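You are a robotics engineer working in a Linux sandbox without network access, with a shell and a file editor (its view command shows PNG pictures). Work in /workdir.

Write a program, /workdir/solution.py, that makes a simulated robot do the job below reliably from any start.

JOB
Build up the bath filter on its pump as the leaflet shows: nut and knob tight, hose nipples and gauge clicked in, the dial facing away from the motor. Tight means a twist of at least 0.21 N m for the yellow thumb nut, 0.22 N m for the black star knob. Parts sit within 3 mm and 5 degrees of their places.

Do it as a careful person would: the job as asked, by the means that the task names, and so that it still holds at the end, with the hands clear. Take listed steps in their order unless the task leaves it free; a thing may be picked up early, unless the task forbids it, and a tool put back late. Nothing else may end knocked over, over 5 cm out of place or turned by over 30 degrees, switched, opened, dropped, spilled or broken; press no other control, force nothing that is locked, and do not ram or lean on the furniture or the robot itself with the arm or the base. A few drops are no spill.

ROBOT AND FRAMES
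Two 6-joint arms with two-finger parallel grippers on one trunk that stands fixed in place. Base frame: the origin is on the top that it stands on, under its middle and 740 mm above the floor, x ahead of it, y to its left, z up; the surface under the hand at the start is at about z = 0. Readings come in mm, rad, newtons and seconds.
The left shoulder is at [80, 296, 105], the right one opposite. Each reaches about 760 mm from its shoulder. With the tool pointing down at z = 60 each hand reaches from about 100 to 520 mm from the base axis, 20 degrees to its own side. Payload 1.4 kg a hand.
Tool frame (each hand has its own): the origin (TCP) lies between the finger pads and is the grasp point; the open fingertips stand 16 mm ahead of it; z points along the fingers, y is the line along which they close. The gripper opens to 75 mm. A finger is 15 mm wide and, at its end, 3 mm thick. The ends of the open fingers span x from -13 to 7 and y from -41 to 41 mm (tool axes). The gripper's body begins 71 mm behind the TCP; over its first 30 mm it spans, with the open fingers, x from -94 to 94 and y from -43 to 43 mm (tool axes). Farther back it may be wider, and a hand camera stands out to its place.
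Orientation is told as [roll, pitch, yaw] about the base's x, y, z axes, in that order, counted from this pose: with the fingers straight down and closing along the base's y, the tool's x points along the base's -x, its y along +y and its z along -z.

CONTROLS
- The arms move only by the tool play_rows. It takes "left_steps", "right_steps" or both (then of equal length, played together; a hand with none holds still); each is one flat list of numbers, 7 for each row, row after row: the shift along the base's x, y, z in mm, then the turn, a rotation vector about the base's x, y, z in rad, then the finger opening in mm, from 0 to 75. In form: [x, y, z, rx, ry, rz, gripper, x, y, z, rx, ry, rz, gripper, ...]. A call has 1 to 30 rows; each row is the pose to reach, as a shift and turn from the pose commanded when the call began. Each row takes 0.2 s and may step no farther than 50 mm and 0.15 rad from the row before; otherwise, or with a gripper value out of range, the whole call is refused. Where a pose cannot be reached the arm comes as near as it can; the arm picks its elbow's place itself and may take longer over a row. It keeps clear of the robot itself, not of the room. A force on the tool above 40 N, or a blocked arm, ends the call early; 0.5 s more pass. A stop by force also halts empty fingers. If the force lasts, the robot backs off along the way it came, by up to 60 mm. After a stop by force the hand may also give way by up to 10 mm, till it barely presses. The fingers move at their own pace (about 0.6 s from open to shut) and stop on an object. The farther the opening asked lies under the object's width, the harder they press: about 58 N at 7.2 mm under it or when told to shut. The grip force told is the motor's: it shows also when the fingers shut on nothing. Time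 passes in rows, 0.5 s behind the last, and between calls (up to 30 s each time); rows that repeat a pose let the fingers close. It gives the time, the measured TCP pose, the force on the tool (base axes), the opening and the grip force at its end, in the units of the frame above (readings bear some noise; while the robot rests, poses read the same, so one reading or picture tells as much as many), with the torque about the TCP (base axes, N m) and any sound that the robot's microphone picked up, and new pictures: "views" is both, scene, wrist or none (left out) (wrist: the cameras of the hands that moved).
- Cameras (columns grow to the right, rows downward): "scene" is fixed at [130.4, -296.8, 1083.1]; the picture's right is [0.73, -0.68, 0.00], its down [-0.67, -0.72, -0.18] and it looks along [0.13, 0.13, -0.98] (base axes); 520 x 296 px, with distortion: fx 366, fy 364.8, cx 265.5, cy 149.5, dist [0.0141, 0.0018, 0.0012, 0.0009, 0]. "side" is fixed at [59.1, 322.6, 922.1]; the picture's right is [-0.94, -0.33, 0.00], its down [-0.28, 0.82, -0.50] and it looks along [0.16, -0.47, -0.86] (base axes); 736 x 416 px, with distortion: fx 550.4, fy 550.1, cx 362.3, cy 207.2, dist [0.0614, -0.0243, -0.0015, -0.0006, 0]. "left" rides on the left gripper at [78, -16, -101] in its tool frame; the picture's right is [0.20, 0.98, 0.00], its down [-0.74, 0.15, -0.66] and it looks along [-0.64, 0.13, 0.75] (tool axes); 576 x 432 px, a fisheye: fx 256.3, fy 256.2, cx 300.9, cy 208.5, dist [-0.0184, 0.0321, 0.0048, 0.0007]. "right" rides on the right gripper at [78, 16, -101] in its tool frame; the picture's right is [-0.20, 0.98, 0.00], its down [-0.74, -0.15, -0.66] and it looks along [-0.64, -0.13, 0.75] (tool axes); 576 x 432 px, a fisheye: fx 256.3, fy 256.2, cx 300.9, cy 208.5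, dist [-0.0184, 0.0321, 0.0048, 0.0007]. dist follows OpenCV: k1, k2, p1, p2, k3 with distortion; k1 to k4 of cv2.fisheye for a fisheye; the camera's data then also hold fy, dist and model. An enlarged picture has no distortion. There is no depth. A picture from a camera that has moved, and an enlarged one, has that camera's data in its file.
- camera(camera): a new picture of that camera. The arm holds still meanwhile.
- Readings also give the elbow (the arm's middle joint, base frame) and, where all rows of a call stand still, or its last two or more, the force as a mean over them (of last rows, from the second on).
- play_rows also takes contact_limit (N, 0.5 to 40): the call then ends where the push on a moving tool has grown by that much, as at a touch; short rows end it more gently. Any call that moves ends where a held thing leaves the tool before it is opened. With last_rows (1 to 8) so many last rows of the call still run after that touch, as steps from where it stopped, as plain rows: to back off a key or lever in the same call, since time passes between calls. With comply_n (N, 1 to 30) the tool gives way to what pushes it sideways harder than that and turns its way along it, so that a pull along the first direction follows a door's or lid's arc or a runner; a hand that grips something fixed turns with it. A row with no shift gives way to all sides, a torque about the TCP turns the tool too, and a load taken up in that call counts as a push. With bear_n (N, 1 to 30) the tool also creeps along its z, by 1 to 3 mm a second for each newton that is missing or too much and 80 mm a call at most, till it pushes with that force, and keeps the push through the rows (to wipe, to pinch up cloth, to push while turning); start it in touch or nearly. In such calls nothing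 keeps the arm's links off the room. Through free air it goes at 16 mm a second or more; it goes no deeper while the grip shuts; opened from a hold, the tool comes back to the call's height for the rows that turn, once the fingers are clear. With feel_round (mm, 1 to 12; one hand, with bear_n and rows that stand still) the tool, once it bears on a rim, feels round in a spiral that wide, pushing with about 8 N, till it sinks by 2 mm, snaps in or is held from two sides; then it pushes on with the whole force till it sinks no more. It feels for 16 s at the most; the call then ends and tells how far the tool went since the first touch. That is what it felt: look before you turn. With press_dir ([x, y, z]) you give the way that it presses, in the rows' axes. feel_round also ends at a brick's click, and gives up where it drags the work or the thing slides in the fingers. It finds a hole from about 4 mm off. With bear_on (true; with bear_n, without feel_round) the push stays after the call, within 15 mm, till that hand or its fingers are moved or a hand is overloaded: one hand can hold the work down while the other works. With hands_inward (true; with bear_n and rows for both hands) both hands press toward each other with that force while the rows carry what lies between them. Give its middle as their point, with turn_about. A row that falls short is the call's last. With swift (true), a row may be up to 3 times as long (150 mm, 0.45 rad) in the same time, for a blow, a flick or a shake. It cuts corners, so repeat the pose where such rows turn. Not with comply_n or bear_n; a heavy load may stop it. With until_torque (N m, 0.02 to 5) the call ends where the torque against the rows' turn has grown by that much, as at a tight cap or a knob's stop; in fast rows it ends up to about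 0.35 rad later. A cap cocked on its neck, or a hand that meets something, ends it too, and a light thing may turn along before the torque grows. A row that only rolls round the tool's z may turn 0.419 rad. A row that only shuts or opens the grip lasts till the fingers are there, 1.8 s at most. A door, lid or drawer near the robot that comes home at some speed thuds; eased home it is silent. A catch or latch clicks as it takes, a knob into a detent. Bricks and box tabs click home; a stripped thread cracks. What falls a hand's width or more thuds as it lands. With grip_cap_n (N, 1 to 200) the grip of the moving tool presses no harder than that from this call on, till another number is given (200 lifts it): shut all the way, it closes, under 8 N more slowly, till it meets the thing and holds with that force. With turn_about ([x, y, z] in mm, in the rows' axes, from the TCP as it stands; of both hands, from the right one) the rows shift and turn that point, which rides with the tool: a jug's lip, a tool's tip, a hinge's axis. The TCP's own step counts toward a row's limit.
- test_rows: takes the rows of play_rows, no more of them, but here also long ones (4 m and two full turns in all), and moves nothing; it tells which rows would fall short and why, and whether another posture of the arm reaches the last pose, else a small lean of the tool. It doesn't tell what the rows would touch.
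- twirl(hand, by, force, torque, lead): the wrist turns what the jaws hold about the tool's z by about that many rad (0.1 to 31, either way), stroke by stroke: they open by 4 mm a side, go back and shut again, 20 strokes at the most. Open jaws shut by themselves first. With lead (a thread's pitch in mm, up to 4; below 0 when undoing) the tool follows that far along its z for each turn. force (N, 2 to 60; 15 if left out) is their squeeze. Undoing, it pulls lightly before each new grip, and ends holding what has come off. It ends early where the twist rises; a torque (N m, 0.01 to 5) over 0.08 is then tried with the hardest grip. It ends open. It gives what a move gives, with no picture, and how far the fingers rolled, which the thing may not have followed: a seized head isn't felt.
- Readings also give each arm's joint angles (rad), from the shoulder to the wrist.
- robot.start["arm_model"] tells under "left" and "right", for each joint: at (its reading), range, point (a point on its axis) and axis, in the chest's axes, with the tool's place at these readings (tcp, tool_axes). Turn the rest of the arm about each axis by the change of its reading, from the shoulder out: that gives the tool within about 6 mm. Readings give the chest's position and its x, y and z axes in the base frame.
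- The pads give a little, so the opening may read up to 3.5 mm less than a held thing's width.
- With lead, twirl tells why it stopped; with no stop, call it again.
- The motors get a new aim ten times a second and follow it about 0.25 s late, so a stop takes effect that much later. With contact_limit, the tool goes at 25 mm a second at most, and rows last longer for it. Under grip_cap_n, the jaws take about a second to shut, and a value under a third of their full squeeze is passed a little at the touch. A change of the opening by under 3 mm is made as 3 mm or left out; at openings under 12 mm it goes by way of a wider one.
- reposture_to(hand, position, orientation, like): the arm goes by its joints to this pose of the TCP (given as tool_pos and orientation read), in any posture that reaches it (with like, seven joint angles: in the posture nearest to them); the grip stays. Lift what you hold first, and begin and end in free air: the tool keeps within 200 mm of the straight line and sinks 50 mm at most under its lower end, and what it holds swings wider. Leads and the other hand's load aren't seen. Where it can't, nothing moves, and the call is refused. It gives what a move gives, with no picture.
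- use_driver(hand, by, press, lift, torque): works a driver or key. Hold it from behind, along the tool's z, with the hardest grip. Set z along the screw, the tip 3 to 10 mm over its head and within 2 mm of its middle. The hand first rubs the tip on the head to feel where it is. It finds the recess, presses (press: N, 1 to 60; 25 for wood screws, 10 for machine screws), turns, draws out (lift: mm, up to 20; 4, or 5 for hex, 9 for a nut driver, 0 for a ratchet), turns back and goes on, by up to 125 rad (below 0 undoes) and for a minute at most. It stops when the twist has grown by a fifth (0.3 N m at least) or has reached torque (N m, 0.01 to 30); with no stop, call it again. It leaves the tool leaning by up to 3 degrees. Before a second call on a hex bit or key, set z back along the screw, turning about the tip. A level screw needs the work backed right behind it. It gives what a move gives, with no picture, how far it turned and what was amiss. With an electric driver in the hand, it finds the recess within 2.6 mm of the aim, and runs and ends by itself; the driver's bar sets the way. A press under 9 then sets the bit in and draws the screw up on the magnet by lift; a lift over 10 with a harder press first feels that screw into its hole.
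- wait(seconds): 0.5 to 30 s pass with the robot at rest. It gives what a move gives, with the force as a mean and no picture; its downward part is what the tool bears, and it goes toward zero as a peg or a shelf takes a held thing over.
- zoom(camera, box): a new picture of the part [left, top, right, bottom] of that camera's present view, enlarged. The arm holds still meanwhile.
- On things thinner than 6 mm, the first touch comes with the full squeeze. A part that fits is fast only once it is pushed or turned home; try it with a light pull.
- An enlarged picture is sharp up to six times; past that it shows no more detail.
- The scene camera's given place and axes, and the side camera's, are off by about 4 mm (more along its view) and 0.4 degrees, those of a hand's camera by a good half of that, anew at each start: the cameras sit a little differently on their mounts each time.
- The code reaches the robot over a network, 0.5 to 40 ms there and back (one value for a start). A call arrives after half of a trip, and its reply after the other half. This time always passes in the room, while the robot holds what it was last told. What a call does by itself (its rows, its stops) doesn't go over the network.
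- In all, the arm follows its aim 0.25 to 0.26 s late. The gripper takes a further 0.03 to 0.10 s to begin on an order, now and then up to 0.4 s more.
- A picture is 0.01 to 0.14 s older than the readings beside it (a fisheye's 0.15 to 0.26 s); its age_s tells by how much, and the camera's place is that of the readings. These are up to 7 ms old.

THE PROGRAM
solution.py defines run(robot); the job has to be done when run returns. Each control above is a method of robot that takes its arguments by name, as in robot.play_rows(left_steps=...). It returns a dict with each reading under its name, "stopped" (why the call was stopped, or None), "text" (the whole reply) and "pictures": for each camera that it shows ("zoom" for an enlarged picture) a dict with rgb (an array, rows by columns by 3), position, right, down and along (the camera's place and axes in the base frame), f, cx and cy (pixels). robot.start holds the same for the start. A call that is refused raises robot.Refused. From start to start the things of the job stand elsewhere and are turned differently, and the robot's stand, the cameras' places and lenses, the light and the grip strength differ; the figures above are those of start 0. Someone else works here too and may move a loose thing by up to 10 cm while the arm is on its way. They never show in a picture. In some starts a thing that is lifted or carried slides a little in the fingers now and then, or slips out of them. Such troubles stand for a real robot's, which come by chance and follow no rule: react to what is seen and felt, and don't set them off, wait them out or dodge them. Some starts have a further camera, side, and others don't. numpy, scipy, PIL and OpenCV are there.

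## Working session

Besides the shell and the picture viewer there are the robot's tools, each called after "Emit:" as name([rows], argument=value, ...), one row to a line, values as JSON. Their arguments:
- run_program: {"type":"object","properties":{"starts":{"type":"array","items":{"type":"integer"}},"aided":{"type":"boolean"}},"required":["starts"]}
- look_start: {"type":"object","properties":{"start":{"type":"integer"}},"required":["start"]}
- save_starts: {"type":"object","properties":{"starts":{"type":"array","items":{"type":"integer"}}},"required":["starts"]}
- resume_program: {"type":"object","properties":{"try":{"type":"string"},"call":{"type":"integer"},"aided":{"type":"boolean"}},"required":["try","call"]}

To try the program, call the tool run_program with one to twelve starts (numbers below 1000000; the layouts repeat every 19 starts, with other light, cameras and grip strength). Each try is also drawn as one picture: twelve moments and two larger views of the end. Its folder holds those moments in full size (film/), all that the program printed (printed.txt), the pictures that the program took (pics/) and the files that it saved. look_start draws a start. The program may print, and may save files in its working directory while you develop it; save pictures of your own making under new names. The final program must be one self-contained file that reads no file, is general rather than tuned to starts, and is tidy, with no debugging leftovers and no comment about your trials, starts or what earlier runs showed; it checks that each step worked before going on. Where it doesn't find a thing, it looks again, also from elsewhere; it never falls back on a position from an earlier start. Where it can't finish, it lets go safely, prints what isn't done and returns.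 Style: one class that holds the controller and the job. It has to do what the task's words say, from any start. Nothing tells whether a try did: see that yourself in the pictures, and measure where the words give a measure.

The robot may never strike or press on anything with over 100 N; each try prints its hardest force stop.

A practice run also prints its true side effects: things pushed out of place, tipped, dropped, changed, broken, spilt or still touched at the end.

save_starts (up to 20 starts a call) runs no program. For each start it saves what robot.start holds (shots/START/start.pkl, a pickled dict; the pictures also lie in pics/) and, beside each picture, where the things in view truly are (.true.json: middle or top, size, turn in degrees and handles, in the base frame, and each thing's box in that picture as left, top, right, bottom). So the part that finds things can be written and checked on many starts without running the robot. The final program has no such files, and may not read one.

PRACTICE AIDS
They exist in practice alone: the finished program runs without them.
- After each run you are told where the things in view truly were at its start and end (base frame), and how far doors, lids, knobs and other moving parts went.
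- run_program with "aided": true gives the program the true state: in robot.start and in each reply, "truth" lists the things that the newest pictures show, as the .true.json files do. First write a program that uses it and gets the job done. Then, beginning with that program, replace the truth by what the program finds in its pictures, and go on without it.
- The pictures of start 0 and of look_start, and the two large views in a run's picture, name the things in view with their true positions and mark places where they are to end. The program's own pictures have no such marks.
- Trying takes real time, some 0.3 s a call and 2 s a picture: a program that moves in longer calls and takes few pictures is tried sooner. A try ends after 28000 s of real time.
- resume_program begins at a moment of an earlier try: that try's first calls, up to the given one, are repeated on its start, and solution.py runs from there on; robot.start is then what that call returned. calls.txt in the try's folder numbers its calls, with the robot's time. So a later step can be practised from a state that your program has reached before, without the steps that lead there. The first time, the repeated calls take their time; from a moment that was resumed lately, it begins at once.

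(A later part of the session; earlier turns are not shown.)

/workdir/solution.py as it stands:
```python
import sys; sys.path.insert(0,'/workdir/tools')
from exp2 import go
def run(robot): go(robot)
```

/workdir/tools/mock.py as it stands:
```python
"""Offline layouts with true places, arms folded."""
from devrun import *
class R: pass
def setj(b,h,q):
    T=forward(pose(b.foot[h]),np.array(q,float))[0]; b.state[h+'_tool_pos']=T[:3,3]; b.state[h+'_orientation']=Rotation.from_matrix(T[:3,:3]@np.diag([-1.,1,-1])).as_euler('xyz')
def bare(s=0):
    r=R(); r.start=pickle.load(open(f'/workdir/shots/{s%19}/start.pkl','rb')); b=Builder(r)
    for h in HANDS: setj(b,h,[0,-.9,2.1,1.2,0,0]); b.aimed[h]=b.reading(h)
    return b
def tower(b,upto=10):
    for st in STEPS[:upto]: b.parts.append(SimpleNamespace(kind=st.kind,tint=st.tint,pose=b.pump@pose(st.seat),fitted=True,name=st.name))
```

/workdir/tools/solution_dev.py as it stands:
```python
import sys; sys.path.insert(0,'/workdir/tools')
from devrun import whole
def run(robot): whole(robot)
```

```bash
cd /workdir; cp tools/solution_dev.py solution.py; for d in runs/027_*; do echo $d; grep -h WIT $d/v.txt | cut -c1-230; done; python3 tools/ins.py 027
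```

```text
runs/027_start19
WIT gauge left 38 sight [-0.06  0.9  -0.43] tip off [-0.33  3.07  2.27] sd [0.06 0.33 0.15] turn [2.22 0.29 0.51] sup 0.74 n 196 | believed vs seat [-1.28 -0.2  19.  ] fit vs taken [-0.76 -1.49 -0.73]
WIT gauge left 38 sight [-0.05  0.9  -0.43] tip off [0.   3.43 2.22] sd [0.06 0.35 0.15] turn [2.61 0.12 0.16] sup 0.77 n 198 | believed vs seat [-1.28 -0.2  19.  ] fit vs taken [-0.77 -1.49 -0.73]
runs/027_start20
WIT nopump
WIT nopump
WIT blue nipple left 40 sight [-0.34  0.83 -0.43] tip off [-1.43  4.15 -6.  ] sd [0.29 0.7  0.39] turn [2.37 1.06 3.86] sup 0.83 n 150 | believed vs seat [ 0.05 -1.12 19.13] fit vs taken [ 1.51 -1.65  0.77]
WIT blue nipple left 40 sight [-0.9  -0.02 -0.43] tip off [-3.07  0.33 -5.71] sd [0.51 0.07 0.27] turn [1.26 2.05 2.1 ] sup 0.76 n 193 | believed vs seat [ 0.05 -1.12 19.13] fit vs taken [ 1.51 -1.65  0.77]
WIT red nipple left 40 sight [-0.34  0.83 -0.44] tip off [-1.92  5.25 -6.55] sd [0.3  0.71 0.39] turn [-1.86  0.51  3.67] sup 0.77 n 152 | believed vs seat [-0.16 -0.41 18.54] fit vs taken [-0.41 -1.51  0.09]
WIT red nipple left 40 sight [-0.9  -0.02 -0.44] tip off [-1.8   1.54 -4.7 ] sd [0.79 0.09 0.4 ] turn [2.06 1.83 1.62] sup 0.59 n 190 | believed vs seat [-0.16 -0.41 18.54] fit vs taken [-0.4  -1.51  0.09]
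runs/027_start21
WIT gauge right 30 sight [-0.02 -0.9  -0.43] tip off [-0.63 -2.1   2.61] sd [0.05 0.24 0.09] turn [-2.04  0.65 -0.54] sup 0.62 n 123 | believed vs seat [-0.24  0.23 18.57] fit vs taken [ 0.02 -0.69 -3.59]
WIT gauge right 30 sight [-0.85 -0.3  -0.43] tip off [-0.96 -1.2   3.17] sd [0.7  0.24 0.35] turn [-1.14  1.89 -1.11] sup 0.47 n 147 | believed vs seat [-0.24  0.23 18.57] fit vs taken [ 0.01 -0.69 -3.59]
WIT blue nipple right 40 sight [ 0.2  -0.88 -0.44] tip off [ 2.16 -5.59 -8.18] sd [0.24 1.04 0.5 ] turn [0.34 1.39 4.71] sup 0.80 n 137 | believed vs seat [-0.01 -1.21 18.89] fit vs taken [-0.83 -0.05  0.06]
WIT blue nipple right 40 sight [ 0.34 -0.84 -0.43] tip off [ 0.89 -0.08 -5.14] sd [0.3  0.72 0.38] turn [-1.55  0.99  0.89] sup 0.62 n 154 | believed vs seat [-0.01 -1.21 18.89] fit vs taken [-0.83 -0.05  0.06]
WIT red nipple left 40 sight [-0.33  0.84 -0.43] tip off [-1.04  2.94 -7.17] sd [0.23 0.57 0.3 ] turn [-1.07  0.79 -2.6 ] sup 0.79 n 150 | believed vs seat [ 0.39 -0.05 20.25] fit vs taken [-2.03 -0.33  0.22]
WIT red nipple left 40 sight [-0.78 -0.01 -0.63] tip off [-0.91 -0.91 -7.1 ] sd [0.66 0.07 0.56] turn [-0.32 -0.08 -3.27] sup 0.71 n 177 | believed vs seat [ 0.39 -0.05 20.25] fit vs taken [-2.03 -0.33  0.22]
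runs/027_start22
WIT gauge right 30 sight [-0.46 -0.77 -0.44] tip off [ -3.47 -12.17   5.35] sd [0.17 0.3  0.17] turn [-12.69   0.16  -1.21] sup 0.63 n 143 | believed vs seat [ 0.94 -0.82 19.53] fit vs taken [-0.14  1.28 -0.99]
WIT gauge right 30 sight [-0.78  0.02 -0.63] tip off [-2.64 -4.28  5.6 ] sd [0.27 0.1  0.15] turn [-5.07  1.43  0.3 ] sup 0.52 n 148 | believed vs seat [ 0.94 -0.82 19.53] fit vs taken [-0.13  1.29 -0.99]
runs/027_start23
WIT gauge right 30 sight [-0.36 -0.83 -0.43] tip off [-0.67 -2.94  1.77] sd [0.14 0.32 0.17] turn [-1.43  0.52 -0.76] sup 0.58 n 171 | believed vs seat [-0.95 -0.46 19.24] fit vs taken [-1.52  2.15 -3.97]
WIT gauge right 30 sight [-0.86 -0.26 -0.43] tip off [-0.7  -0.84  2.25] sd [0.35 0.1  0.14] turn [-1.27  1.19 -0.81] sup 0.49 n 147 | believed vs seat [-0.95 -0.46 19.24] fit vs taken [-1.53  2.15 -3.97]
runs/027_start24
WIT gauge right 30 sight [-0.18 -0.88 -0.44] tip off [-0.31 -2.85  2.06] sd [0.09 0.31 0.15] turn [-1.91  0.56 -0.29] sup 0.54 n 183 | believed vs seat [ 0.04  0.87 18.86] fit vs taken [ 0.02  0.39 -2.97]
WIT gauge right 30 sight [-0.89 -0.13 -0.44] tip off [-1.18 -1.15  2.55] sd [0.35 0.07 0.15] turn [-1.28  1.59  0.2 ] sup 0.51 n 150 | believed vs seat [ 0.04  0.87 18.86] fit vs taken [ 0.02  0.39 -2.97]
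WIT blue nipple right 32 sight [ 0.04 -0.9  -0.43] tip off [ 1.54 -2.72 -7.56] sd [0.07 0.67 0.31] turn [1.77 1.96 4.62] sup 0.84 n 148 | believed vs seat [ 0.73  0.09 20.62] fit vs taken [-3.06  0.86 -0.48]
WIT blue nipple right 32 sight [ 0.35 -0.84 -0.42] tip off [ 3.76 -4.49 -8.26] sd [0.37 0.87 0.45] turn [ 0.83  2.43 -5.01] sup 0.80 n 138 | believed vs seat [ 0.73  0.09 20.62] fit vs taken [-3.07  0.85 -0.48]
WIT red nipple left 32 sight [-0.33  0.84 -0.44] tip off [-1.64  5.79 -6.06] sd [0.21 0.52 0.27] turn [0.1  0.99 1.31] sup 0.81 n 144 | believed vs seat [-0.4  -0.26 18.76] fit vs taken [-0.09 -1.12  1.12]
WIT red nipple left 32 sight [-0.78 -0.02 -0.63] tip off [-3.08  0.24 -6.07] sd [0.64 0.06 0.55] turn [ 0.11  1.15 -1.68] sup 0.68 n 174 | believed vs seat [-0.4  -0.26 18.76] fit vs taken [-0.1  -1.12  1.12]
runs/027_start25
WIT gauge right 38 sight [-0.45 -0.77 -0.45] tip off [-0.99 -3.6   1.24] sd [0.19 0.31 0.17] turn [-1.55 -0.44  1.43] sup 0.67 n 163 | believed vs seat [-1.04  0.64 19.46] fit vs taken [ 0.45  0.88 -3.01]
WIT gauge right 38 sight [-0.84 -0.31 -0.45] tip off [ 0.75 -1.18  2.57] sd [0.33 0.12 0.15] turn [-1.65  1.34 -0.41] sup 0.54 n 140 | believed vs seat [-1.04  0.64 19.46] fit vs taken [ 0.45  0.88 -3.01]
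WIT none 36.797450650656145
WIT none 39.71880027671557
WIT none 42.39397349175735
WIT none 42.731576064800045
runs/027_start28
WIT gauge right 38 sight [-0.44 -0.79 -0.43] tip off [-0.56 -2.88  1.24] sd [0.18 0.29 0.16] turn [-1.19  0.41 -1.27] sup 0.67 n 170 | believed vs seat [-0.36  0.8  19.27] fit vs taken [-0.95 -1.66 -2.15]
WIT gauge right 38 sight [-0.84 -0.32 -0.43] tip off [-1.09 -0.6   1.86] sd [0.3  0.15 0.15] turn [-0.38  1.24 -1.28] sup 0.54 n 138 | believed vs seat [-0.36  0.8  19.27] fit vs taken [-0.95 -1.66 -2.15]
WIT none 38.32771160287048
WIT none 39.799487321452716
WIT red nipple left 40 sight [-0.17  0.88 -0.44] tip off [-0.68  4.82 -7.25] sd [0.13 0.6  0.33] turn [1.25 1.18 1.06] sup 0.78 n 149 | believed vs seat [-0.64  0.42 18.44] fit vs taken [-0.64 -0.04  0.21]
WIT red nipple left 40 sight [-0.78 -0.   -0.63] tip off [-2.11 -0.49 -7.34] sd [0.59 0.07 0.52] turn [ 0.06  0.15 -1.64] sup 0.65 n 178 | believed vs seat [-0.64  0.42 18.44] fit vs taken [-0.64 -0.05  0.2 ]
runs/027_start29
WIT none 38.63478702655138
WIT none 40.229561117868705
WIT blue nipple left 40 sight [-0.33  0.83 -0.44] tip off [-2.18  4.63 -7.07] sd [0.24 0.6  0.32] turn [-0.31  1.22 -2.77] sup 0.79 n 149 | believed vs seat [ 0.88 -0.86 19.74] fit vs taken [0.   1.33 0.46]
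WIT blue nipple left 40 sight [-0.9  -0.02 -0.44] tip off [ 0.6  -0.56 -4.48] sd [0.45 0.07 0.25] turn [-0.14  0.59  2.76] sup 0.65 n 181 | believed vs seat [ 0.88 -0.86 19.74] fit vs taken [0.   1.33 0.46]
WIT red nipple left 40 sight [-0.33  0.84 -0.44] tip off [-2.44  5.54 -6.02] sd [0.24 0.57 0.31] turn [ 0.18  1.38 -1.47] sup 0.77 n 147 | believed vs seat [ 0.13 -0.45 19.46] fit vs taken [0.28 1.58 0.46]
WIT red nipple left 40 sight [-0.9  -0.02 -0.44] tip off [-3.93 -0.46 -4.9 ] sd [0.88 0.08 0.46] turn [-0.25  2.13 -3.81] sup 0.67 n 187 | believed vs seat [ 0.13 -0.45 19.46] fit vs taken [0.28 1.58 0.46]
runs/027_start31
WIT gauge right 30 sight [-0.2  -0.88 -0.44] tip off [-0.41 -2.56  2.36] sd [0.09 0.3  0.14] turn [-1.4   0.55 -0.66] sup 0.57 n 180 | believed vs seat [-0.86  0.05 18.38] fit vs taken [-0.67  1.74 -2.85]
WIT gauge right 30 sight [-0.89 -0.12 -0.44] tip off [-1.28 -1.03  2.79] sd [0.33 0.07 0.14] turn [-1.19  1.7  -0.96] sup 0.53 n 145 | believed vs seat [-0.86  0.05 18.38] fit vs taken [-0.67  1.74 -2.85]
WIT blue nipple left 40 sight [-0.6  -0.66 -0.46] tip off [-3.45 -4.59 -6.45] sd [0.6  0.66 0.5 ] turn [-1.38  2.86 -2.42] sup 0.77 n 143 | believed vs seat [-0.5   0.32 17.45] fit vs taken [-0.09  1.28  1.27]
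WIT blue nipple left 40 sight [-0.77  0.02 -0.63] tip off [ 2.32 -1.56 -1.9 ] sd [0.4  0.06 0.37] turn [-0.82  3.28 -0.22] sup 0.66 n 168 | believed vs seat [-0.5   0.32 17.45] fit vs taken [-0.08  1.28  1.27]
runs/027_start36
WIT gauge right 30 sight [-0.13 -0.89 -0.44] tip off [ 0.08 -2.67  2.22] sd [0.09 0.33 0.15] turn [-1.5   0.46  0.17] sup 0.67 n 192 | believed vs seat [-0.14 -0.51 18.48] fit vs taken [ 0.27 -0.91 -2.89]
WIT gauge right 30 sight [-0.88 -0.19 -0.44] tip off [ 0.72 -0.68  2.57] sd [0.4  0.11 0.15] turn [-0.81 -2.6   2.07] sup 0.50 n 152 | believed vs seat [-0.14 -0.51 18.48] fit vs taken [ 0.27 -0.91 -2.89]
WIT blue nipple right 40 sight [ 0.2  -0.88 -0.44] tip off [ 1.92 -3.33 -7.58] sd [0.23 0.97 0.5 ] turn [0.37 0.9  4.51] sup 0.73 n 151 | believed vs seat [ 1.08 -0.48 20.41] fit vs taken [-0.88 -0.12 -0.34]
WIT blue nipple right 40 sight [ 0.34 -0.83 -0.43] tip off [ 1.83 -1.09 -6.34] sd [0.37 0.87 0.48] turn [-0.79  0.45  1.62] sup 0.60 n 157 | believed vs seat [ 1.08 -0.48 20.41] fit vs taken [-0.88 -0.12 -0.33]
WIT red nipple left 40 sight [-0.27  0.86 -0.43] tip off [-0.47  2.94 -6.69] sd [0.25 0.76 0.38] turn [3.11 1.96 2.  ] sup 0.67 n 150 | believed vs seat [-0.66 -0.04 18.51] fit vs taken [-1.59 -0.25 -0.05]
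WIT red nipple left 40 sight [-0.78  0.04 -0.63] tip off [-1.32  0.12 -6.51] sd [0.76 0.09 0.66] turn [1.   3.29 2.6 ] sup 0.63 n 172 | believed vs seat [-0.66 -0.04 18.51] fit vs taken [-1.59 -0.25 -0.06]
runs/027_start37
WIT gauge right 38 sight [-0.48 -0.76 -0.42] tip off [-3.03 -3.83  0.84] sd [0.27 0.44 0.21] turn [ 0.11  0.55 -1.14] sup 0.63 n 154 | believed vs seat [-0.65 -0.18 19.89] fit vs taken [-1.35 -0.03 -2.03]
WIT gauge right 38 sight [-0.78  0.02 -0.63] tip off [-0.4  -0.19  2.86] sd [0.23 0.08 0.19] turn [-0.25  1.72  0.1 ] sup 0.61 n 149 | believed vs seat [-0.65 -0.18 19.89] fit vs taken [-1.36 -0.02 -2.03]
WIT blue nipple left 32 sight [-0.34  0.84 -0.43] tip off [-1.96  5.74 -6.88] sd [0.25 0.62 0.33] turn [-0.12  0.8  -3.6 ] sup 0.81 n 145 | believed vs seat [-0.33 -0.12 18.66] fit vs taken [-0.    2.39  0.18]
WIT blue nipple left 32 sight [-0.89  0.12 -0.43] tip off [-5.06 -0.22 -6.75] sd [0.64 0.1  0.31] turn [-0.37 -0.06 -2.27] sup 0.67 n 142 | believed vs seat [-0.33 -0.12 18.66] fit vs taken [-0.    2.39  0.18]
WIT red nipple left 32 sight [-0.38  0.82 -0.42] tip off [-2.03  5.88 -6.82] sd [0.29 0.61 0.32] turn [-0.96  0.8  -4.58] sup 0.76 n 138 | believed vs seat [-0.96  0.74 19.14] fit vs taken [-1.6   1.76 -0.73]
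WIT red nipple left 32 sight [-0.9   0.08 -0.43] tip off [-6.64 -0.35 -7.22] sd [0.73 0.09 0.36] turn [-0.79  0.59 -1.78] sup 0.71 n 165 | believed vs seat [-0.96  0.74 19.14] fit vs taken [-1.61  1.75 -0.73]
19 gauge l 38 try 1 T tip went [0. 0. 0.] [  2.4  -0.2 -20.9] | fit moved tip [-0.8 -1.5 -0.7] 0.80
20 gauge l 30 try 1 T tip went [0. 0. 0.] [  0.9  -0.5 -20.4] | fit moved tip [-1.  -1.2 -2.2] 0.82
20 blue  l 40 try 1 T tip went [0. 0. 0.] [  1.8   0.5 -13.5] | fit moved tip [ 1.5 -1.6  0.8] 0.70
20 red n l 40 try 1 T tip went [0. 0. 0.] [  1.7  -0.3 -13.8] | fit moved tip [-0.4 -1.5  0.1] 0.75
21 gauge r 30 try 1 T tip went [0. 0. 0.] [  1.9  -0.3 -20.2] | fit moved tip [ 0.1 -0.5 -3.6] 0.92
21 blue  r 40 try 1 T tip went [0. 0. 0.] [  1.2   0.7 -13.4] | fit moved tip [-0.8 -0.   0.1] 0.87
21 red n l 40 try 1 F tip went [0. 0. 0.] [ 2.5 -0.9 -2.6] | fit moved tip [-2.1 -0.2  0.1] 0.75
21 red n l 40 try 3 T tip went [ 0.   0.2 -9.5] [  0.6  -0.3 -10.4] | fit moved tip [-0.3  0.2  0.1] 0.81
22 gauge r 30 try 1 T tip went [0. 0. 0.] [  0.3   0.8 -10.2] | fit moved tip [-0.2  1.2 -1.1] 0.81
23 gauge r 30 try 1 T tip went [0. 0. 0.] [  1.5   0.5 -20.2] | fit moved tip [-1.6  2.  -4. ] 0.82
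24 gauge r 30 try 1 T tip went [0. 0. 0.] [  0.8   1.1 -11. ] | fit moved tip [ 0.   0.5 -3. ] 0.88
24 blue  r 32 try 1 F tip went [0. 0. 0.] [ 4.6 -0.7 -1.7] | fit moved tip [-3.1  0.7 -0.5] 0.88
24 blue  r 40 try 1 T tip went [  1.8  -0.6 -10.7] [  1.   -0.5 -13.6] | fit moved tip [-1.1  0.4  0.4] 0.76
24 red n l 32 try 1 T tip went [0. 0. 0.] [  2.    0.1 -14.1] | fit moved tip [-0.1 -1.1  1.2] 0.82
25 gauge r 38 try 1 T tip went [0. 0. 0.] [  2.5   0.3 -20.9] | fit moved tip [ 0.5  0.9 -3. ] 0.85
25 blue  r 32 try 1 F tip went [ 6.4 -0.3 -1.8]  | fit moved tip [-2.  1.  0.] 0.83
25 blue  r 32 try 4 T tip went [ -0.3  -1.4 -13. ] [  0.6  -1.8 -13.8] | fit moved tip [-2.3  1.3  0.4] 0.82
25 red n r 40 try 1 T tip went [ -0.3   0.1 -11.9] [  0.6  -0.2 -12.1] | fit moved tip [-2.2  0.9 -0.8] 0.89
28 gauge r 38 try 1 T tip went [0. 0. 0.] [  1.7  -0.4 -20.7] | fit moved tip [-0.9 -1.7 -2.1] 0.83
28 blue  r 32 try 1 F tip went [ 5.5  0.5 -1.8]  | fit moved tip [-0.9 -0.9 -0.8] 0.81
28 blue  r 32 try 3 T tip went [ 3.5 -0.3 -8.7] [  3.7  -0.3 -10.1] | fit moved tip [-1.8 -0.  -0.4] 0.93
28 red n l 40 try 1 T tip went [0. 0. 0.] [  1.9  -0.3 -12.7] | fit moved tip [-0.6 -0.1  0.2] 0.86
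29 gauge l 38 try 1 T tip went [  0.6  -0.9 -10.7] [  1.1  -0.8 -18.7] | fit moved tip [ 0.3 -0.1 -2.2] 0.88
29 blue  l 40 try 1 F tip went [0. 0. 0.] [ 3.9  1.6 -3.6] | fit moved tip [0.  1.3 0.5] 0.81
29 blue  l 40 try 4 T tip went [ 1.3  1.5 -9. ] [  1.5   1.3 -13.7] | fit moved tip [-1.6  0.2  0.5] 0.72
29 red n l 40 try 1 T tip went [0. 0. 0.] [  0.9   0.5 -15. ] | fit moved tip [0.3 1.6 0.5] 0.79
31 gauge r 30 try 1 T tip went [0. 0. 0.] [  2.1   0.5 -20.4] | fit moved tip [-0.8  1.7 -2.9] 0.87
31 blue  l 40 try 1 T tip went [0. 0. 0.] [  1.8  -0.5 -12.4] | fit moved tip [-0.   1.2  1.4] 0.86
36 gauge r 30 try 1 T tip went [0. 0. 0.] [  1.3   0.8 -20. ] | fit moved tip [ 0.3 -0.8 -2.9] 0.92
36 blue  r 40 try 1 F tip went [0. 0. 0.] [ 6.6  0.8 -1.4] | fit moved tip [-0.9 -0.2 -0.3] 0.76
36 blue  r 40 try 2 T tip went [ 2.6  0.7 -8.4] [ 2.7  0.  -9.6] | fit moved tip [-1.9 -0.4  0. ] 0.86
36 red n l 40 try 1 T tip went [0. 0. 0.] [  1.2   0.3 -11.4] | fit moved tip [-1.6 -0.3 -0. ] 0.89
37 gauge r 38 try 1 T tip went [0. 0. 0.] [  1.5   0.2 -16. ] | fit moved tip [-1.5 -0.2 -2. ] 0.83
37 blue  l 32 try 1 T tip went [0. 0. 0.] [  0.8   0.1 -13.8] | fit moved tip [0.1 2.4 0.3] 0.89
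37 red n l 32 try 1 T tip went [0. 0. 0.] [  2.2  -0.9 -14.8] | fit moved tip [-1.5  1.9 -0.6] 0.87
```

```bash
cd /workdir; cat tools/show.py; cat tools/devrun.py; grep -n "nipple\|gauge" dev/p3_shapes.py dev/p4_kinds.py dev/p6_plan.py | cut -c1-220
```

```text
"""show.py RUN k1 k2 ... : montage of fit overlays"""
import sys,cv2,numpy as np
T=[];run=None
for a in sys.argv[1:]:
    if '_' in a: run=a; continue
    im=cv2.imread(f'/workdir/runs/{run}/f{int(a):03d}.jpg'); h=min(im.shape[:2]); o=(im.shape[1]-h)//2
    im=cv2.resize(im,(380,int(380*im.shape[0]/im.shape[1])),interpolation=cv2.INTER_AREA); t=np.zeros((380,380,3),np.uint8); t[:min(380,im.shape[0])]=im[:380]
    cv2.putText(t,run[-2:]+':'+a,(4,16),0,.55,(0,255,255),2); T.append(t)
while len(T)%4 and len(T)>4: T.append(0*T[0])
cv2.imwrite('/workdir/view/a.png',np.vstack([np.hstack(T[k:k+4]) for k in range(0,len(T),4)]))
"""Development wrapper: logging, overlays and checkpoints around the job code."""
import os,sys,pickle,time,json
os.environ.setdefault('OMP_NUM_THREADS','1')
sys.path.insert(0,'/workdir/tools')
import lib
from lib import *
import builtins
_V=[None]
def print(*a,**k):
    if PROXY[0] is None: return builtins.print(*a,**k)
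    if _V[0] is None: _V[0]=open('v.txt','a',buffering=1)
    builtins.print(*a,file=_V[0])
def say(*a):
    builtins.print(*a)
    if PROXY[0] is not None: print('!!',*a)
lib.print=say
class Proxy:
    def __init__(s,robot): s.r=robot; s.start=robot.start; s.Refused=robot.Refused; s.n=0; s.log=[]; s.truth=robot.start.get('truth'); s.verbose=False; s.spent={}
    def __getattr__(s,name):
        def f(**k):
            t=time.time(); r=getattr(s.r,name)(**k); s.n+=1; c=s.spent.setdefault(name,[0,0]); c[0]+=1; c[1]+=time.time()-t
            if r.get('truth') is not None: s.truth=r['truth']
            s.log.append((s.n,name,k,{a:b for a,b in r.items() if a not in('pictures',)}))
            if r.get('stopped'): print(f'   [{s.n}] STOP',r['stopped'])
            for l in r['text'].split('\n'):
                if any(w in l.lower() for w in('sound','click','thud','crack','heard','short')): print(f'   [{s.n}] TEXT',l)
            return r
        return f
FITS=[]; PROXY=[None]
_fit=lib.best_fit
def logged_fit(view,shape,guess,spread,search,enough,tries,reach=2.5):
    f=_fit(view,shape,guess,spread,search,enough,tries,reach); who=sys._getframe(1).f_code.co_name
    if who in('<genexpr>','<listcomp>'): who=sys._getframe(2).f_code.co_name
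    if who in('find_pump','sleeve_pose') or PROXY[0] is None: return f
    n=PROXY[0].n; k=len(FITS)
    loc=sys._getframe(1).f_locals; part=loc.get('part'); nm=getattr(part,'kind','')
    print(f'   [{n}] fit{k} {who} {nm} step',f.step[:3],np.degrees(f.step[3:]),'sup %.2f n %d sur %.1f'%(f.support,f.count,f.surprise))
    FITS.append(dict(n=n,who=who,name=nm,kind=getattr(part,'kind',''),lens={a:b for a,b in view.lens.items() if a!='rgb'},camera=view.camera,hidden=np.packbits(view.hidden),screens=view.screens,guess=guess,spread=spread,search=search,reach=reach,pose=f.pose,support=f.support,width=PROXY[0].b.width(view.hand) if hasattr(view,'hand') else 0))
    rgb=view.lens['rgb']; im=overlay(view.lens,view.camera,[(shape,f.pose,(0,255,0))],gain=float(np.clip(110/rgb.mean(),1,2.2)),view=view)
    cs,_=cv2.findContours(view.hidden,cv2.RETR_LIST,cv2.CHAIN_APPROX_SIMPLE); cv2.drawContours(im,cs,-1,(255,0,255),1)
    cv2.putText(im,f'{who} {nm} {f.support:.2f}',(4,im.shape[0]-8),0,.6,(0,255,255),2)
    cv2.imwrite(f'f{k:03d}.jpg',im)
    if not os.path.exists(f'r{n:04d}.npy'): pass
    return f
lib.best_fit=best_fit=logged_fit
def begin(robot,resume=None):
    p=Proxy(robot); PROXY[0]=p
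    if resume:
        d=pickle.load(open(resume,'rb')); b=Builder.__new__(Builder); b.__dict__.update(d['b']); b.robot=p; p.n=d['n']
        b.state.update({k:v for k,v in robot.start.items() if k!='pictures'})
    else: b=Builder(p)
    p.b=b
    return b,p
def checkpoint(b,tag=''):
    p=b.robot; pickle.dump(dict(n=p.n,b={k:v for k,v in b.__dict__.items() if k not in('robot','survey')}),open(f'cp{p.n}.pkl','wb'))
    print(f'== checkpoint {p.n} t={b.state["t"]} {tag}')
def finish(b):
    pickle.dump(dict(fits=FITS,log=b.robot.log),open('log.pkl','wb'))
    for h in HANDS:
        e=b.errors[b.unknowns(h)]; print('errors',h,np.degrees(e[:9]),e[9:12],np.degrees(e[12:15]),'base',e[15:18],np.degrees(e[18:]))
    print('scene_error',b.scene_error[:2,3],'pump',None if b.pump is None else b.pump[:2,3])
    print('time',{k:(v[0],round(v[1])) for k,v in b.robot.spent.items()},'cpu %d'%time.process_time())
NAMES={'blue filter grid':('blue grid','disc'),'white filter disc':('white disc','disc'),'black carbon disc':('carbon disc','disc'),'steel press plate':('steel plate','disc'),'clear filter sleeve':('sleeve','sleeve'),'grey filter lid':('lid','lid'),'yellow thumb nut':('nut','nut'),'black star knob':('knob','knob'),'red hose nipple':('red nipple','nipple'),'blue hose nipple':('blue nipple','nipple'),'pressure gauge':('gauge','gauge')}
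def truth_things(start):
    import glob
    T={}
    for f in glob.glob(f'/workdir/shots/{start}/pics/*.true.json'):
        for t in json.load(open(f))['things']: T[(t['name'],tuple(t['centre']))]=t
    return list(T.values())
def truth_pose(t):
    name,kind=NAMES[t['name']]; c=t['centre']
    if kind in('nipple','gauge'):
        return flat_pose(c[0],c[1],9.7 if kind=='nipple' else 10,(t['yaw']-90)*DEG)@pose(axes=rotation([0,np.pi/2,0]))@pose((0,0,-27 if kind=='nipple' else -33.4))
    return flat_pose(c[0],c[1],0,0)
def use_truth(b,start):
    for t in truth_things(start):
        if t['name'] in NAMES:
            name,kind=NAMES[t['name']]; b.parts.append(SimpleNamespace(name=name,kind=kind,tint=TINT[name],pose=truth_pose(t),fitted=False,score=1.0,tone=np.array([0,0,name=='white disc'])))
        c=t['centre']
        if t['name']=='fittings holder': b.pump=flat_pose(c[0],c[1],0,(t['yaw']+90)*DEG)@pose((5,355,0))
        if t['name']=='filter leaflet': b.leaflet=flat_pose(c[0],c[1],0,(t['yaw']+90)*DEG)@pose((-97,0,0))
def report(b,h,tag=''):
    s=b.state; print(f'  {tag} t={s["t"]} tool',b.tool(h)[:3,3],'F',s[h+'_force'],'T',s[h+'_wrist_torque'],'w',s[h+'_grip_width'],s[h+'_finger_force'])

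TINT={'blue grid':'blue','white disc':'light','carbon disc':'dark','steel plate':'light','sleeve':'clear','lid':'light','nut':'yellow','knob':'dark','red nipple':'red','blue nipple':'blue','gauge':'dark'}
def inventory(b):
    print('pump',b.pump[:2,3],round(np.degrees(bearing(b.pump[:3,0]))),'leaflet',b.leaflet is not None)
    print('parts',' | '.join('%s %s %d,%d %.2f'%(q.tint,q.kind,*middle(q)[:2],q.score)+(' h%d'%np.degrees(bearing(-q.pose[:3,2])) if q.kind in FITTINGS else '') for q in b.loose()))
_plan=Builder.plan
def logged_plan(self,step,parts):
    t=time.time(); p=_plan(self,step,parts)
    print('PLAN',step.name,middle(p.part)[:2],p.hand,'lean',p.way.lean,'cost %.1f'%p.cost,'' if p.spot is None else 'via %s'%carry(p.spot,UP*MIDDLE[step.kind])[:2],'(%.1fs)'%(time.time()-t))
    return p
Builder.plan=logged_plan

def traced(name):
    f=getattr(Builder,name)
    def g(self,*a,**k):
        r=f(self,*a,**k)
        print('  [%d] t=%.0f %s ->'%(getattr(self.robot,'n',0),self.state['t'],name),*[('%.2f'%x if isinstance(x,float) else x) for x in (r if isinstance(r,tuple) else [r]) if not isinstance(x,(np.ndarray,SimpleNamespace))],
              *( ['%s lean %.0f turn %.0f cost %.1f'%(r.hand,r.lean/DEG,r.turn/DEG,r.cost)] if name=='plan_turn' else []))
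        return r
    setattr(Builder,name,g)
for _n in('overlook','pick','lower','insert','see_standing','plan_turn','straddle','put_down','recover','screw','push_home','aim'): traced(_n)
_do=Builder.do
def logged_do(self,step):
    checkpoint(self,step.name); _do(self,step)
Builder.do=logged_do
_note=Builder.note
def logged_note(self,view):
    _note(self,view); inventory(self) if self.pump is not None else None
    cv2.imwrite('plan%d.jpg'%self.robot.n,view.lens['rgb'][...,::-1]) if PROXY[0] is not None else None
Builder.note=logged_note
def whole(robot,resume=None):
    import traceback
    b,p=begin(robot,resume); t0=time.time()
    if resume: b.survey=lambda:None
    try: b.build()
    except Exception: say(traceback.format_exc()[-900:])
    b.__dict__.pop('survey',None)
    finish(b); say('left:',len(b.steps),'real %d s'%(time.time()-t0))
dev/p3_shapes.py:13:    "nipple": [PLUG, piece([(15.4, 9.7), (29.4, 9.7)]), piece([(29.4, 4.6), (34, 4.6)]),
dev/p3_shapes.py:16:    "gauge": [PLUG, piece([(15.4, 7.6), (28, 7.6)]),
dev/p3_shapes.py:29:PORTS = {"red nipple": (21, 60), "blue nipple": (-21, 60), "gauge": (0, -61.9)}
dev/p3_shapes.py:98:    pieces = SHAPES[kind][:2] + [piece([(29, 6), (54, 6)])] if kind == "nipple" else SHAPES[kind]
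dev/p4_kinds.py:5:FITTINGS = ("nipple", "gauge")
dev/p4_kinds.py:6:MIDDLE = {"disc": 4, "nut": 7, "sleeve": 40, "lid": 7, "knob": 20, "nipple": 27, "gauge": 33.4}
dev/p4_kinds.py:7:SIZE = {"disc": 26, "nut": 19, "sleeve": 52, "lid": 33, "knob": 25, "nipple": 29, "gauge": 38}
dev/p4_kinds.py:8:HEIGHT = {"disc": 8, "nut": 14, "sleeve": 80, "lid": 14, "knob": 29, "nipple": 19.4, "gauge": 20}
dev/p4_kinds.py:9:HOLD = {"disc": 1.2, "nut": 3, "sleeve": 45, "lid": 5.5, "knob": 14, "nipple": 1.8, "gauge": 2.5}
dev/p4_kinds.py:12:SQUEEZE = {"disc": 25, "nut": 25, "sleeve": 20, "lid": 25, "knob": 25, "nipple": 40, "gauge": 40}
dev/p4_kinds.py:14:SUPPORT = {"disc": 0.75, "nut": 0.68, "sleeve": 0.5, "lid": 0.8, "knob": 0.7, "nipple": 0.6, "gauge": 0.64, "pump": 0.88}
dev/p4_kinds.py:18:LOOSE = {"disc": 1.5, "nut": 9.7, "sleeve": 0.5, "lid": 1.5, "knob": 7.6, "nipple": 6, "gauge": 6}
dev/p4_kinds.py:92:TO_FIT["nipple"] = [grasp("nipple", lean, 11, 41) for lean in (32, 40)]
dev/p4_kinds.py:93:TO_FIT["gauge"] = [grasp("gauge", lean, 40, DIAL) for lean in (30, 38)]
dev/p4_kinds.py:97:TO_CARRY["nipple"] = [grasp("nipple", lean, 19, 22.4, turn) for lean in PLAIN_LEANS for turn in (0, 180)]
dev/p4_kinds.py:98:TO_CARRY["gauge"] = [grasp("gauge", lean, 40, DIAL, turn) for lean in PLAIN_LEANS
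dev/p4_kinds.py:104:TO_FREE["nipple"] = [grasp("nipple", lean, width, at, turn, tilt, spare=8)
dev/p4_kinds.py:110:TO_FREE["gauge"] = ([grasp("gauge", lean, 40, DIAL, turn + more, tilt, tips, 8)
dev/p4_kinds.py:113:                    + [grasp("gauge", lean, 10, 9, turn, tilt, spare=9) for turn, low, high in ((0, -30, 30), (180, 10, 45))
dev/p4_kinds.py:117:# and the tool's yaws from the way the part faces where not any will do. A gauge is taken by its faces or its rim.
dev/p4_kinds.py:121:           "nipple": [(11, 40, lean, None) for lean in (10, 0, 20, 30)],
dev/p4_kinds.py:122:           "gauge": [(width, tips, lean, yaws) for width, tips, yaws in ((20, 53, (90, 270)), (40, 43, (0, 180)))
dev/p4_kinds.py:142:         leaflet_step("gauge", "gauge", "dark", *PORTS["gauge"], DECK - 15.4),
dev/p4_kinds.py:143:         leaflet_step("blue nipple", "nipple", "blue", *PORTS["blue nipple"], DECK - 15.4),
dev/p4_kinds.py:144:         leaflet_step("red nipple", "nipple", "red", *PORTS["red nipple"], DECK - 15.4)]
dev/p6_plan.py:18:        askew = np.abs(turns - np.pi) * (step.kind == "gauge")
dev/p6_plan.py:85:        shortfall = np.arange(count, -1, -1) * (1.0 if step.kind == "gauge" else 0.4)
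```

```bash
cd /workdir; cat dev/p3_shapes.py dev/p4_kinds.py
```

```text
# The parts stand upright as they are fitted, with the foot at the origin.

DIAL = 46.5
PLUG = piece([(0, 3.7), (1.4, 5.05), (15.4, 5.05)])
SHAPES = {
    "disc": [piece(bevelled(0, 8.05, 23, 0.55), bore=bevelled(0, 8.05, 6.47, -0.85))],
    "nut": [piece(bevelled(0, 13.9, 15.8, 0.55), bore=bevelled(0, 13.9, 6.35, -0.85))],
    "sleeve": [piece([(0, 29.6), (80, 29.6)], bore=[(0, 27), (80, 27)], clear=True)],
    "lid": [piece([(0, 23), (6, 26)]), piece([(5.95, 29.5), (13, 29.5), (14, 28.45)], bore=[(14, 5.05)])],
    "knob": [piece([(0, 8.9), (17.3, 8.9)]), piece([(17.3, 16.93), (27, 16.93), (28.2, 16.05)], lobes=6, depth=1.47)],
    "nipple": [PLUG, piece([(15.4, 9.7), (29.4, 9.7)]), piece([(29.4, 4.6), (34, 4.6)]),
               piece([(34, 6.1), (41, 4.8)]), piece([(41, 6.1), (48, 4.8)]),
               piece([(48, 6.1), (54, 4.6)], rings=[(54, 3.3)])],
    "gauge": [PLUG, piece([(15.4, 7.6), (28, 7.6)]),
              piece([(-9.8, 20), (9.8, 20)], pose(DIAL * UP, rotation([0, np.pi / 2, 0])), rings=[(9.8, 18)])],
}


def edges_of(kind):
    return lambda eye: outline(SHAPES[kind], eye)


# The pump's frame has its origin under the rod, x toward the motor and y toward the two rings.

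DECK = 50.0
ROD_TOP = 152.5
PORTS = {"red nipple": (21, 60), "blue nipple": (-21, 60), "gauge": (0, -61.9)}
DECK_CORNERS = [(-42.9, -85.8, DECK), (42.9, -85.8, DECK), (42.9, 82, DECK), (-42.9, 82, DECK)]
DECK_EDGES = np.vstack([ring((*port, DECK), 5.07, 20) for port in PORTS.values()]
                       + [ring((side, 60, DECK + 0.15), 12.8, 40) for side in (-21, 21)]
                       + [line(DECK_CORNERS[k - 1], DECK_CORNERS[k], 30) for k in range(4)])


# The hand, in its tool frame

def finger_corners(side, opening):
    """The tip, the outer near edge, the inner near edge's end and the inner far edge."""
    corners = np.array([(7, -0.1, 16), (7, 2.85, 16), (7, 7.65, -10.9), (7, 19.85, -40), (7, 2.6, -40),
                        (-4.8, -0.1, 16), (-36.1, 1.15, -20)])
    return (corners + (0, opening / 2, 0)) * (1, side, 1)


def finger_edges(opening):
    spans = ((0, 1, 3), (1, 2, 20), (2, 3, 14), (5, 0, 8), (5, 6, 20))
    return np.vstack([line(*finger_corners(side, opening)[[a, b]], count)
                      for side in (-1, 1) for a, b, count in spans])


def hand_hulls(opening):
    """Convex solids that together hide what the hand hides."""
    hulls = [np.array([(x, y, z) for x in (-94, 8) for y in (-60, 0, 60) for z in (-58, -90)])]
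    for side in (-1, 1):
        corners = finger_corners(side, opening)
        base = (np.array([(7, 2, -60), (7, 26, -60), (-94, 2, -56), (-94, 20, -56)]) + (0, opening / 2, 0))
        hulls += [corners[[0, 1, 2, 4, 5, 6]], np.vstack([corners[[2, 3, 4, 6]], base * (1, side, 1)])]
    return hulls


def hand_probes(opening, camera):
    """Balls (x, y, z, radius) that fill the hand. The fingertips may come nearer to things."""
    probes = []
    for z, far, thick, radius in ((16, -4.8, 2.9, -5), (8, -12, 4.3, -5), (0, -19, 5.7, -4.5), (-10, -27, 7.5, -4.5),
                                  (-22, -38, 12, -4), (-36, -55, 18, -3.5), (-52, -92, 23, -2)):
        for x in np.linspace(far, 7, int(2 + (7 - far) / 11)):
            probes += [(x, side * (opening / 2 + y), z, radius) for side in (-1, 1) for y in (0, thick)]
    probes += [(x, y, -73, 7) for x in np.linspace(-86, 0, 9) for y in np.linspace(-36, 36, 7)]
    probes += [(-44, 0, -115, 32), (-44, 0, -170, 38), (*(camera + (7, 0, -8)), 18)]
    probes += [(*point, 9) for point in np.linspace((-10, 0, -123), camera + (0, 0, -12), 7)]
    return np.array(probes, float)


def link_probes(points):
    """Balls that fill the upper arm, the forearm and the wrist, from the joints' points."""
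    spans = ((1, 2, 6, 48), (2, 3, 6, 45), (3, 4, 2, 42))
    return np.vstack([np.c_[np.linspace(points[a], points[b], count + 1)[1:], np.full(count, radius)]
                      for a, b, count, radius in spans])


def shape_probes(kind):
    points = np.vstack(hull_points(SHAPES[kind]))
    return np.c_[points, np.full(len(points), -6.0)]


# Solids that the arms keep clear of: boxes whose upright edges may be rounded

def block(frame, low, high, rounding=0.0):
    low, high = np.array(low, float), np.array(high, float)
    return invert(frame @ pose((low + high) / 2)), (high - low) / 2, rounding


def post(frame, radius, low, high):
    return block(frame, (-radius, -radius, low), (radius, radius, high), radius)


def shape_solids(kind, frame, margin=0.0):
    pieces = SHAPES[kind][:2] + [piece([(29, 6), (54, 6)])] if kind == "nipple" else SHAPES[kind]
    return [post(frame @ part.frame, part.profile[:, 1].max() + part.depth + margin,
                 part.profile[0, 0] - margin, part.profile[-1, 0] + margin) for part in pieces]


def solid_corners(solid):
    frame, half, rounding = solid
    rim = ring(UP * 0, rounding, 16)[:, :3]
    return carry(invert(frame), np.vstack([(rim + np.sign(rim + 1e-9 * ring(UP * 0, 1, 16)[:, :3]) * (half - rounding))
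                                           * (1, 1, 0) + UP * side * half for side in (-1, 1)]))


def packed(solids):
    return tuple(np.array(column) for column in zip(*solids))


def gaps(solids, probes):
    """The least gap between the balls and each of the packed solids."""
    frames, halves, roundings = solids
    local = np.abs(frames[:, :3, :3] @ probes[:, :3].T + frames[:, :3, 3:]) - halves[..., None]
    x, y, z = local[:, 0] + roundings[:, None], local[:, 1] + roundings[:, None], local[:, 2]
    side = np.hypot(np.maximum(x, 0), np.maximum(y, 0)) + np.minimum(np.maximum(x, y), 0) - roundings[:, None]
    gap = np.hypot(np.maximum(side, 0), np.maximum(z, 0)) + np.minimum(np.maximum(side, z), 0)
    return (gap - probes[:, 3]).min(1)


def blocked(solids, eye, points):
    """Which of the points the packed solids hide from the eye."""
    frames, halves, roundings = solids
    start = (frames[:, :3, :3] @ eye + frames[:, :3, 3])[..., None]
    way = frames[:, :3, :3] @ (points - eye).T + 1e-9
    depth = np.abs(halves[..., None] / way)
    enter, leave = np.maximum((-start / way - depth).max(1), 0), np.minimum((-start / way + depth).min(1), 1)
    nearest = np.clip(-(start * way)[:, :2].sum(1) / (way[:, :2] ** 2).sum(1), enter, leave)
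    radius = np.hypot(*(halves[:, :2].T - roundings)) + roundings
    return ((enter < leave) & (np.linalg.norm((start + nearest[:, None] * way)[:, :2], axis=1) < radius[:, None])).any(0)


def screens(solids):
    """Solids as they hide things: a little wider than they are, and a little lower than what stands on them."""
    return packed([(frame, half + (1, 1, -1), rounding + (rounding > 0)) for frame, half, rounding in solids])


def pump_solids(pump):
    motor = pump @ pose((0, 0, 30), rotation([0, np.pi / 2, 0]))
    return [block(pump, (-43, -86, -9), (43, 82, DECK)), post(motor, 29.5, 43, 120),
            block(pump, (-12, -104, -9), (12, 100, 8)), post(pump, 26, 0, 56),
            post(pump, 6, 0, 121), post(pump, 4, 0, ROD_TOP)]


BENCH = [(-380, -600, 0), (400, -600, 0), (400, 640, 0), (-380, 640, 0)]


def bench_solids(pump):
    """The bench, the walls behind and beside it and what stands at the next work place."""
    return [block(np.eye(4), (-2000, -2000, -500), (2000, 2000, 0)),
            block(pump, (400, -2000, -500), (900, 2000, 2000)), block(pump, (-2000, 638, -500), (2000, 900, 2000)),
            block(pump, (-90, -385, -9), (80, -325, 26)), block(pump, (-90, -900, -9), (95, -465, 45)),
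            block(pump, (160, -1000, -9), (400, -500, 275))]


def stand_solids(feet, mast=260):
    solids = [post(np.eye(4), 54, -9, 110), post(np.eye(4), 30, 0, mast)]
    for foot in feet.values():
        solids += [block(pose(foot), (-37, -102, -9), (37, 102, 10)), post(pose(foot), 55, 0, 150)]
    return solids


def leaflet_solids(frame):
    """Its frame stands on the middle of the sheet's lower edge, with x pointing behind the sheet."""
    return [block(frame @ pose(axes=rotation([0, LEAFLET_LEAN, 0])), (-2, -213, -20), (40, 213, 310)),
            block(frame, (150, -213, -9), (195, 213, 268))]


LEAFLET_LEAN = 29 * DEG


# By kind of part. Height is counted as it lies on the bench, and so is where the fingertips hold it.

FITTINGS = ("nipple", "gauge")
MIDDLE = {"disc": 4, "nut": 7, "sleeve": 40, "lid": 7, "knob": 20, "nipple": 27, "gauge": 33.4}
SIZE = {"disc": 26, "nut": 19, "sleeve": 52, "lid": 33, "knob": 25, "nipple": 29, "gauge": 38}
HEIGHT = {"disc": 8, "nut": 14, "sleeve": 80, "lid": 14, "knob": 29, "nipple": 19.4, "gauge": 20}
HOLD = {"disc": 1.2, "nut": 3, "sleeve": 45, "lid": 5.5, "knob": 14, "nipple": 1.8, "gauge": 2.5}
HIGH_HOLD = {"disc": 2.5, "nut": 7, "sleeve": 62, "lid": 7, "knob": 20}
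BREADTH = {"disc": 46, "nut": 31, "sleeve": 59, "lid": 59, "knob": 34}
SQUEEZE = {"disc": 25, "nut": 25, "sleeve": 20, "lid": 25, "knob": 25, "nipple": 40, "gauge": 40}
# The share of its edges that a sound fit finds in a picture; with less than FAIR times that, a thing isn't there
SUPPORT = {"disc": 0.75, "nut": 0.68, "sleeve": 0.5, "lid": 0.8, "knob": 0.7, "nipple": 0.6, "gauge": 0.64, "pump": 0.88}
FAIR = 0.7
PITCH = {"nut": 1.55, "knob": 1.25}
# How far over its seat a part is let go, or comes to rest before it is screwed or pushed home
LOOSE = {"disc": 1.5, "nut": 9.7, "sleeve": 0.5, "lid": 1.5, "knob": 7.6, "nipple": 6, "gauge": 6}
OPEN = 75.0
TURNS = np.arange(0, 360, 10) * DEG
FINE_TURNS = np.arange(0, 360, 4) * DEG
SPOTS = np.array([(x, y, 0) for x in range(40, 620, 30) for y in range(-690, 691, 30)], float)


def resting(kind, x, y, yaw=0.0):
    """The pose of a part on the bench. A fitting lies with its plug toward the heading `yaw`."""
    if kind in FITTINGS:
        lying = pose(axes=rotation(UP * np.pi) @ rotation([0, np.pi / 2, 0])) @ pose(-UP * MIDDLE[kind])
        return flat_pose(x, y, HEIGHT[kind] / 2, yaw) @ lying
    return flat_pose(x, y, 0, yaw)


def middle(part):
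    return carry(part.pose, UP * MIDDLE[part.kind])


def apart(part, other):
    return np.linalg.norm((middle(part) - middle(other))[:2])


def landmarks(kind):
    """A few points of a part that a camera should see."""
    return np.outer((20, 30, 42, 54), UP) if kind in FITTINGS else ring(UP * HEIGHT[kind], BREADTH[kind] / 2, 4)[:, :3]


def levelled(part):
    """The pose of a part on the bench without the tilt that a fit leaves, and a round one unturned."""
    frame = resting(part.kind, 0, 0, bearing(-part.pose[:3, 2]) if part.kind in FITTINGS else 0)
    return shifted(frame, middle(part) - carry(frame, UP * MIDDLE[part.kind]))


def holding(frame, grip, turn, rise=0.0):
    """The tool's pose that holds a part over a place, turned about the vertical."""
    return shifted(swung(frame @ invert(grip), frame[:3, 3], UP * turn), UP * rise)


def entry(step):
    """How far over its seat a part is just clear of the rod or of its port."""
    return (DECK if step.kind in FITTINGS else ROD_TOP) + 4 - step.seat[2]


def hover(kind):
    """How far over its grasp the hand stops to look at a part."""
    return HEIGHT[kind] - HOLD[kind] + 25


def pinch(point, tips, yaw, lean):
    """The tool's pose that grips across a vertical line through the point, with the fingertips at a height."""
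    axes = tool_axes(yaw, lean)
    lowest = max(7 * np.sin(lean), -4.8 * np.sin(lean)) + 16 * np.cos(lean)
    return pose(np.r_[(point - axes @ (1 + 4 * lean, 0, 16))[:2], tips + lowest], axes)


def grasp(kind, lean, width, at=0.0, turn=0, tilt=0, tips=None, spare=12):
    """A way to hold a part that rests on the bench: `grip` is the part's pose in the tool's frame.

    The fingers close on the part's axis `at` that far from its foot. Angles are in degrees.
    """
    frame, gape = resting(kind, 0, 0), min(width + spare, OPEN)
    point, roll = carry(frame, UP * at), heading(turn * DEG) * tilt * DEG
    tool = swung(pinch(point, tips or HOLD[kind], turn * DEG, lean * DEG), point, roll)
    lowest = min(carry(tool, finger_corners(side, gape))[:, 2].min() for side in (-1, 1))
    tool = shifted(tool, rotation(roll) @ UP * max(1.2 - lowest, 0) / np.cos(tilt * DEG))
    return SimpleNamespace(grip=invert(tool) @ frame, at=at, width=width, gape=gape, lean=lean)


# Grasps in which a part can be fitted, plain ones to carry it across the bench, and some for tight or far places

FITTING_LEANS = {"disc": (15, 23, 31), "nut": (15, 23, 31), "sleeve": (30, 38), "lid": (18, 26, 34),
                 "knob": (20, 28, 36)}
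TO_FIT = {kind: [grasp(kind, lean, BREADTH[kind]) for lean in leans] for kind, leans in FITTING_LEANS.items()}
TO_FIT["nipple"] = [grasp("nipple", lean, 11, 41) for lean in (32, 40)]
TO_FIT["gauge"] = [grasp("gauge", lean, 40, DIAL) for lean in (30, 38)]

PLAIN_LEANS = (-15, 0, 15, 30, 38, 45)
TO_CARRY = {kind: [grasp(kind, lean, width) for lean in PLAIN_LEANS] for kind, width in BREADTH.items()}
TO_CARRY["nipple"] = [grasp("nipple", lean, 19, 22.4, turn) for lean in PLAIN_LEANS for turn in (0, 180)]
TO_CARRY["gauge"] = [grasp("gauge", lean, 40, DIAL, turn) for lean in PLAIN_LEANS
                     for turn in (0, -22, 22, 180, 158, 202)]

ALL_LEANS = (-30, -20, -10, 0, 10, 20, 30, 38, 45)
TO_FREE = {kind: [grasp(kind, lean, width, tips=HIGH_HOLD[kind], spare=7) for lean in ALL_LEANS]
           for kind, width in BREADTH.items()}
TO_FREE["nipple"] = [grasp("nipple", lean, width, at, turn, tilt, spare=8)
                     for width, at, turn, low, high in ((19, 22.4, 0, -30, 45), (19, 22.4, 180, -30, 45),
                                                        (11, 44, 0, 10, 45), (11, 44, 180, -30, 20),
                                                        (10, 6, 0, -30, 10), (10, 6, 180, 30, 45))
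                     for lean in ALL_LEANS if low <= lean <= high
                     for tilt in ((0, -12, 12) if width > 15 else (0, -15, 15, -28, 28))]
TO_FREE["gauge"] = ([grasp("gauge", lean, 40, DIAL, turn + more, tilt, tips, 8)
                     for lean, tilt, tips in [(lean, 0, 10) for lean in ALL_LEANS + (50,)] + [(54, -14, 3), (54, 14, 3)]
                     for turn in (0, 180) for more in (0, -18, 18, -35, 35, -50, 50)]
                    + [grasp("gauge", lean, 10, 9, turn, tilt, spare=9) for turn, low, high in ((0, -30, 30), (180, 10, 45))
                       for lean in ALL_LEANS if low <= lean <= high for tilt in (0, -20, 20)])

# To screw, turn or push a part that stands in its place: its width there, the fingertips' height, the lean,
# and the tool's yaws from the way the part faces where not any will do. A gauge is taken by its faces or its rim.

TO_TURN = {"nut": [(31, 3, lean, None) for lean in (15, 23, 31)],
           "knob": [(34, 14, lean, None) for lean in (15, 22, 30)],
           "nipple": [(11, 40, lean, None) for lean in (10, 0, 20, 30)],
           "gauge": [(width, tips, lean, yaws) for width, tips, yaws in ((20, 53, (90, 270)), (40, 43, (0, 180)))
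                     for lean in (10, 0, -10, 20, 30)]}


def leaflet_step(name, kind, tint, *seat, matt=False):
    return SimpleNamespace(name=name, kind=kind, tint=tint, seat=np.array(seat, float), matt=matt)


# The leaflet's steps, each with the place of the part's foot in the pump's frame

STEPS = [leaflet_step("first blue grid", "disc", "blue", 0, 0, 56),
         leaflet_step("white disc", "disc", "light", 0, 0, 64, matt=True),
         leaflet_step("second blue grid", "disc", "blue", 0, 0, 72),
         leaflet_step("carbon disc", "disc", "dark", 0, 0, 80),
         leaflet_step("third blue grid", "disc", "blue", 0, 0, 88),
         leaflet_step("steel plate", "disc", "light", 0, 0, 96),
         leaflet_step("thumb nut", "nut", "yellow", 0, 0, 104),
         leaflet_step("sleeve", "sleeve", "clear", 0, 0, DECK),
         leaflet_step("lid", "lid", "light", 0, 0, 124),
         leaflet_step("star knob", "knob", "dark", 0, 0, 138),
         leaflet_step("gauge", "gauge", "dark", *PORTS["gauge"], DECK - 15.4),
         leaflet_step("blue nipple", "nipple", "blue", *PORTS["blue nipple"], DECK - 15.4),
         leaflet_step("red nipple", "nipple", "red", *PORTS["red nipple"], DECK - 15.4)]
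```

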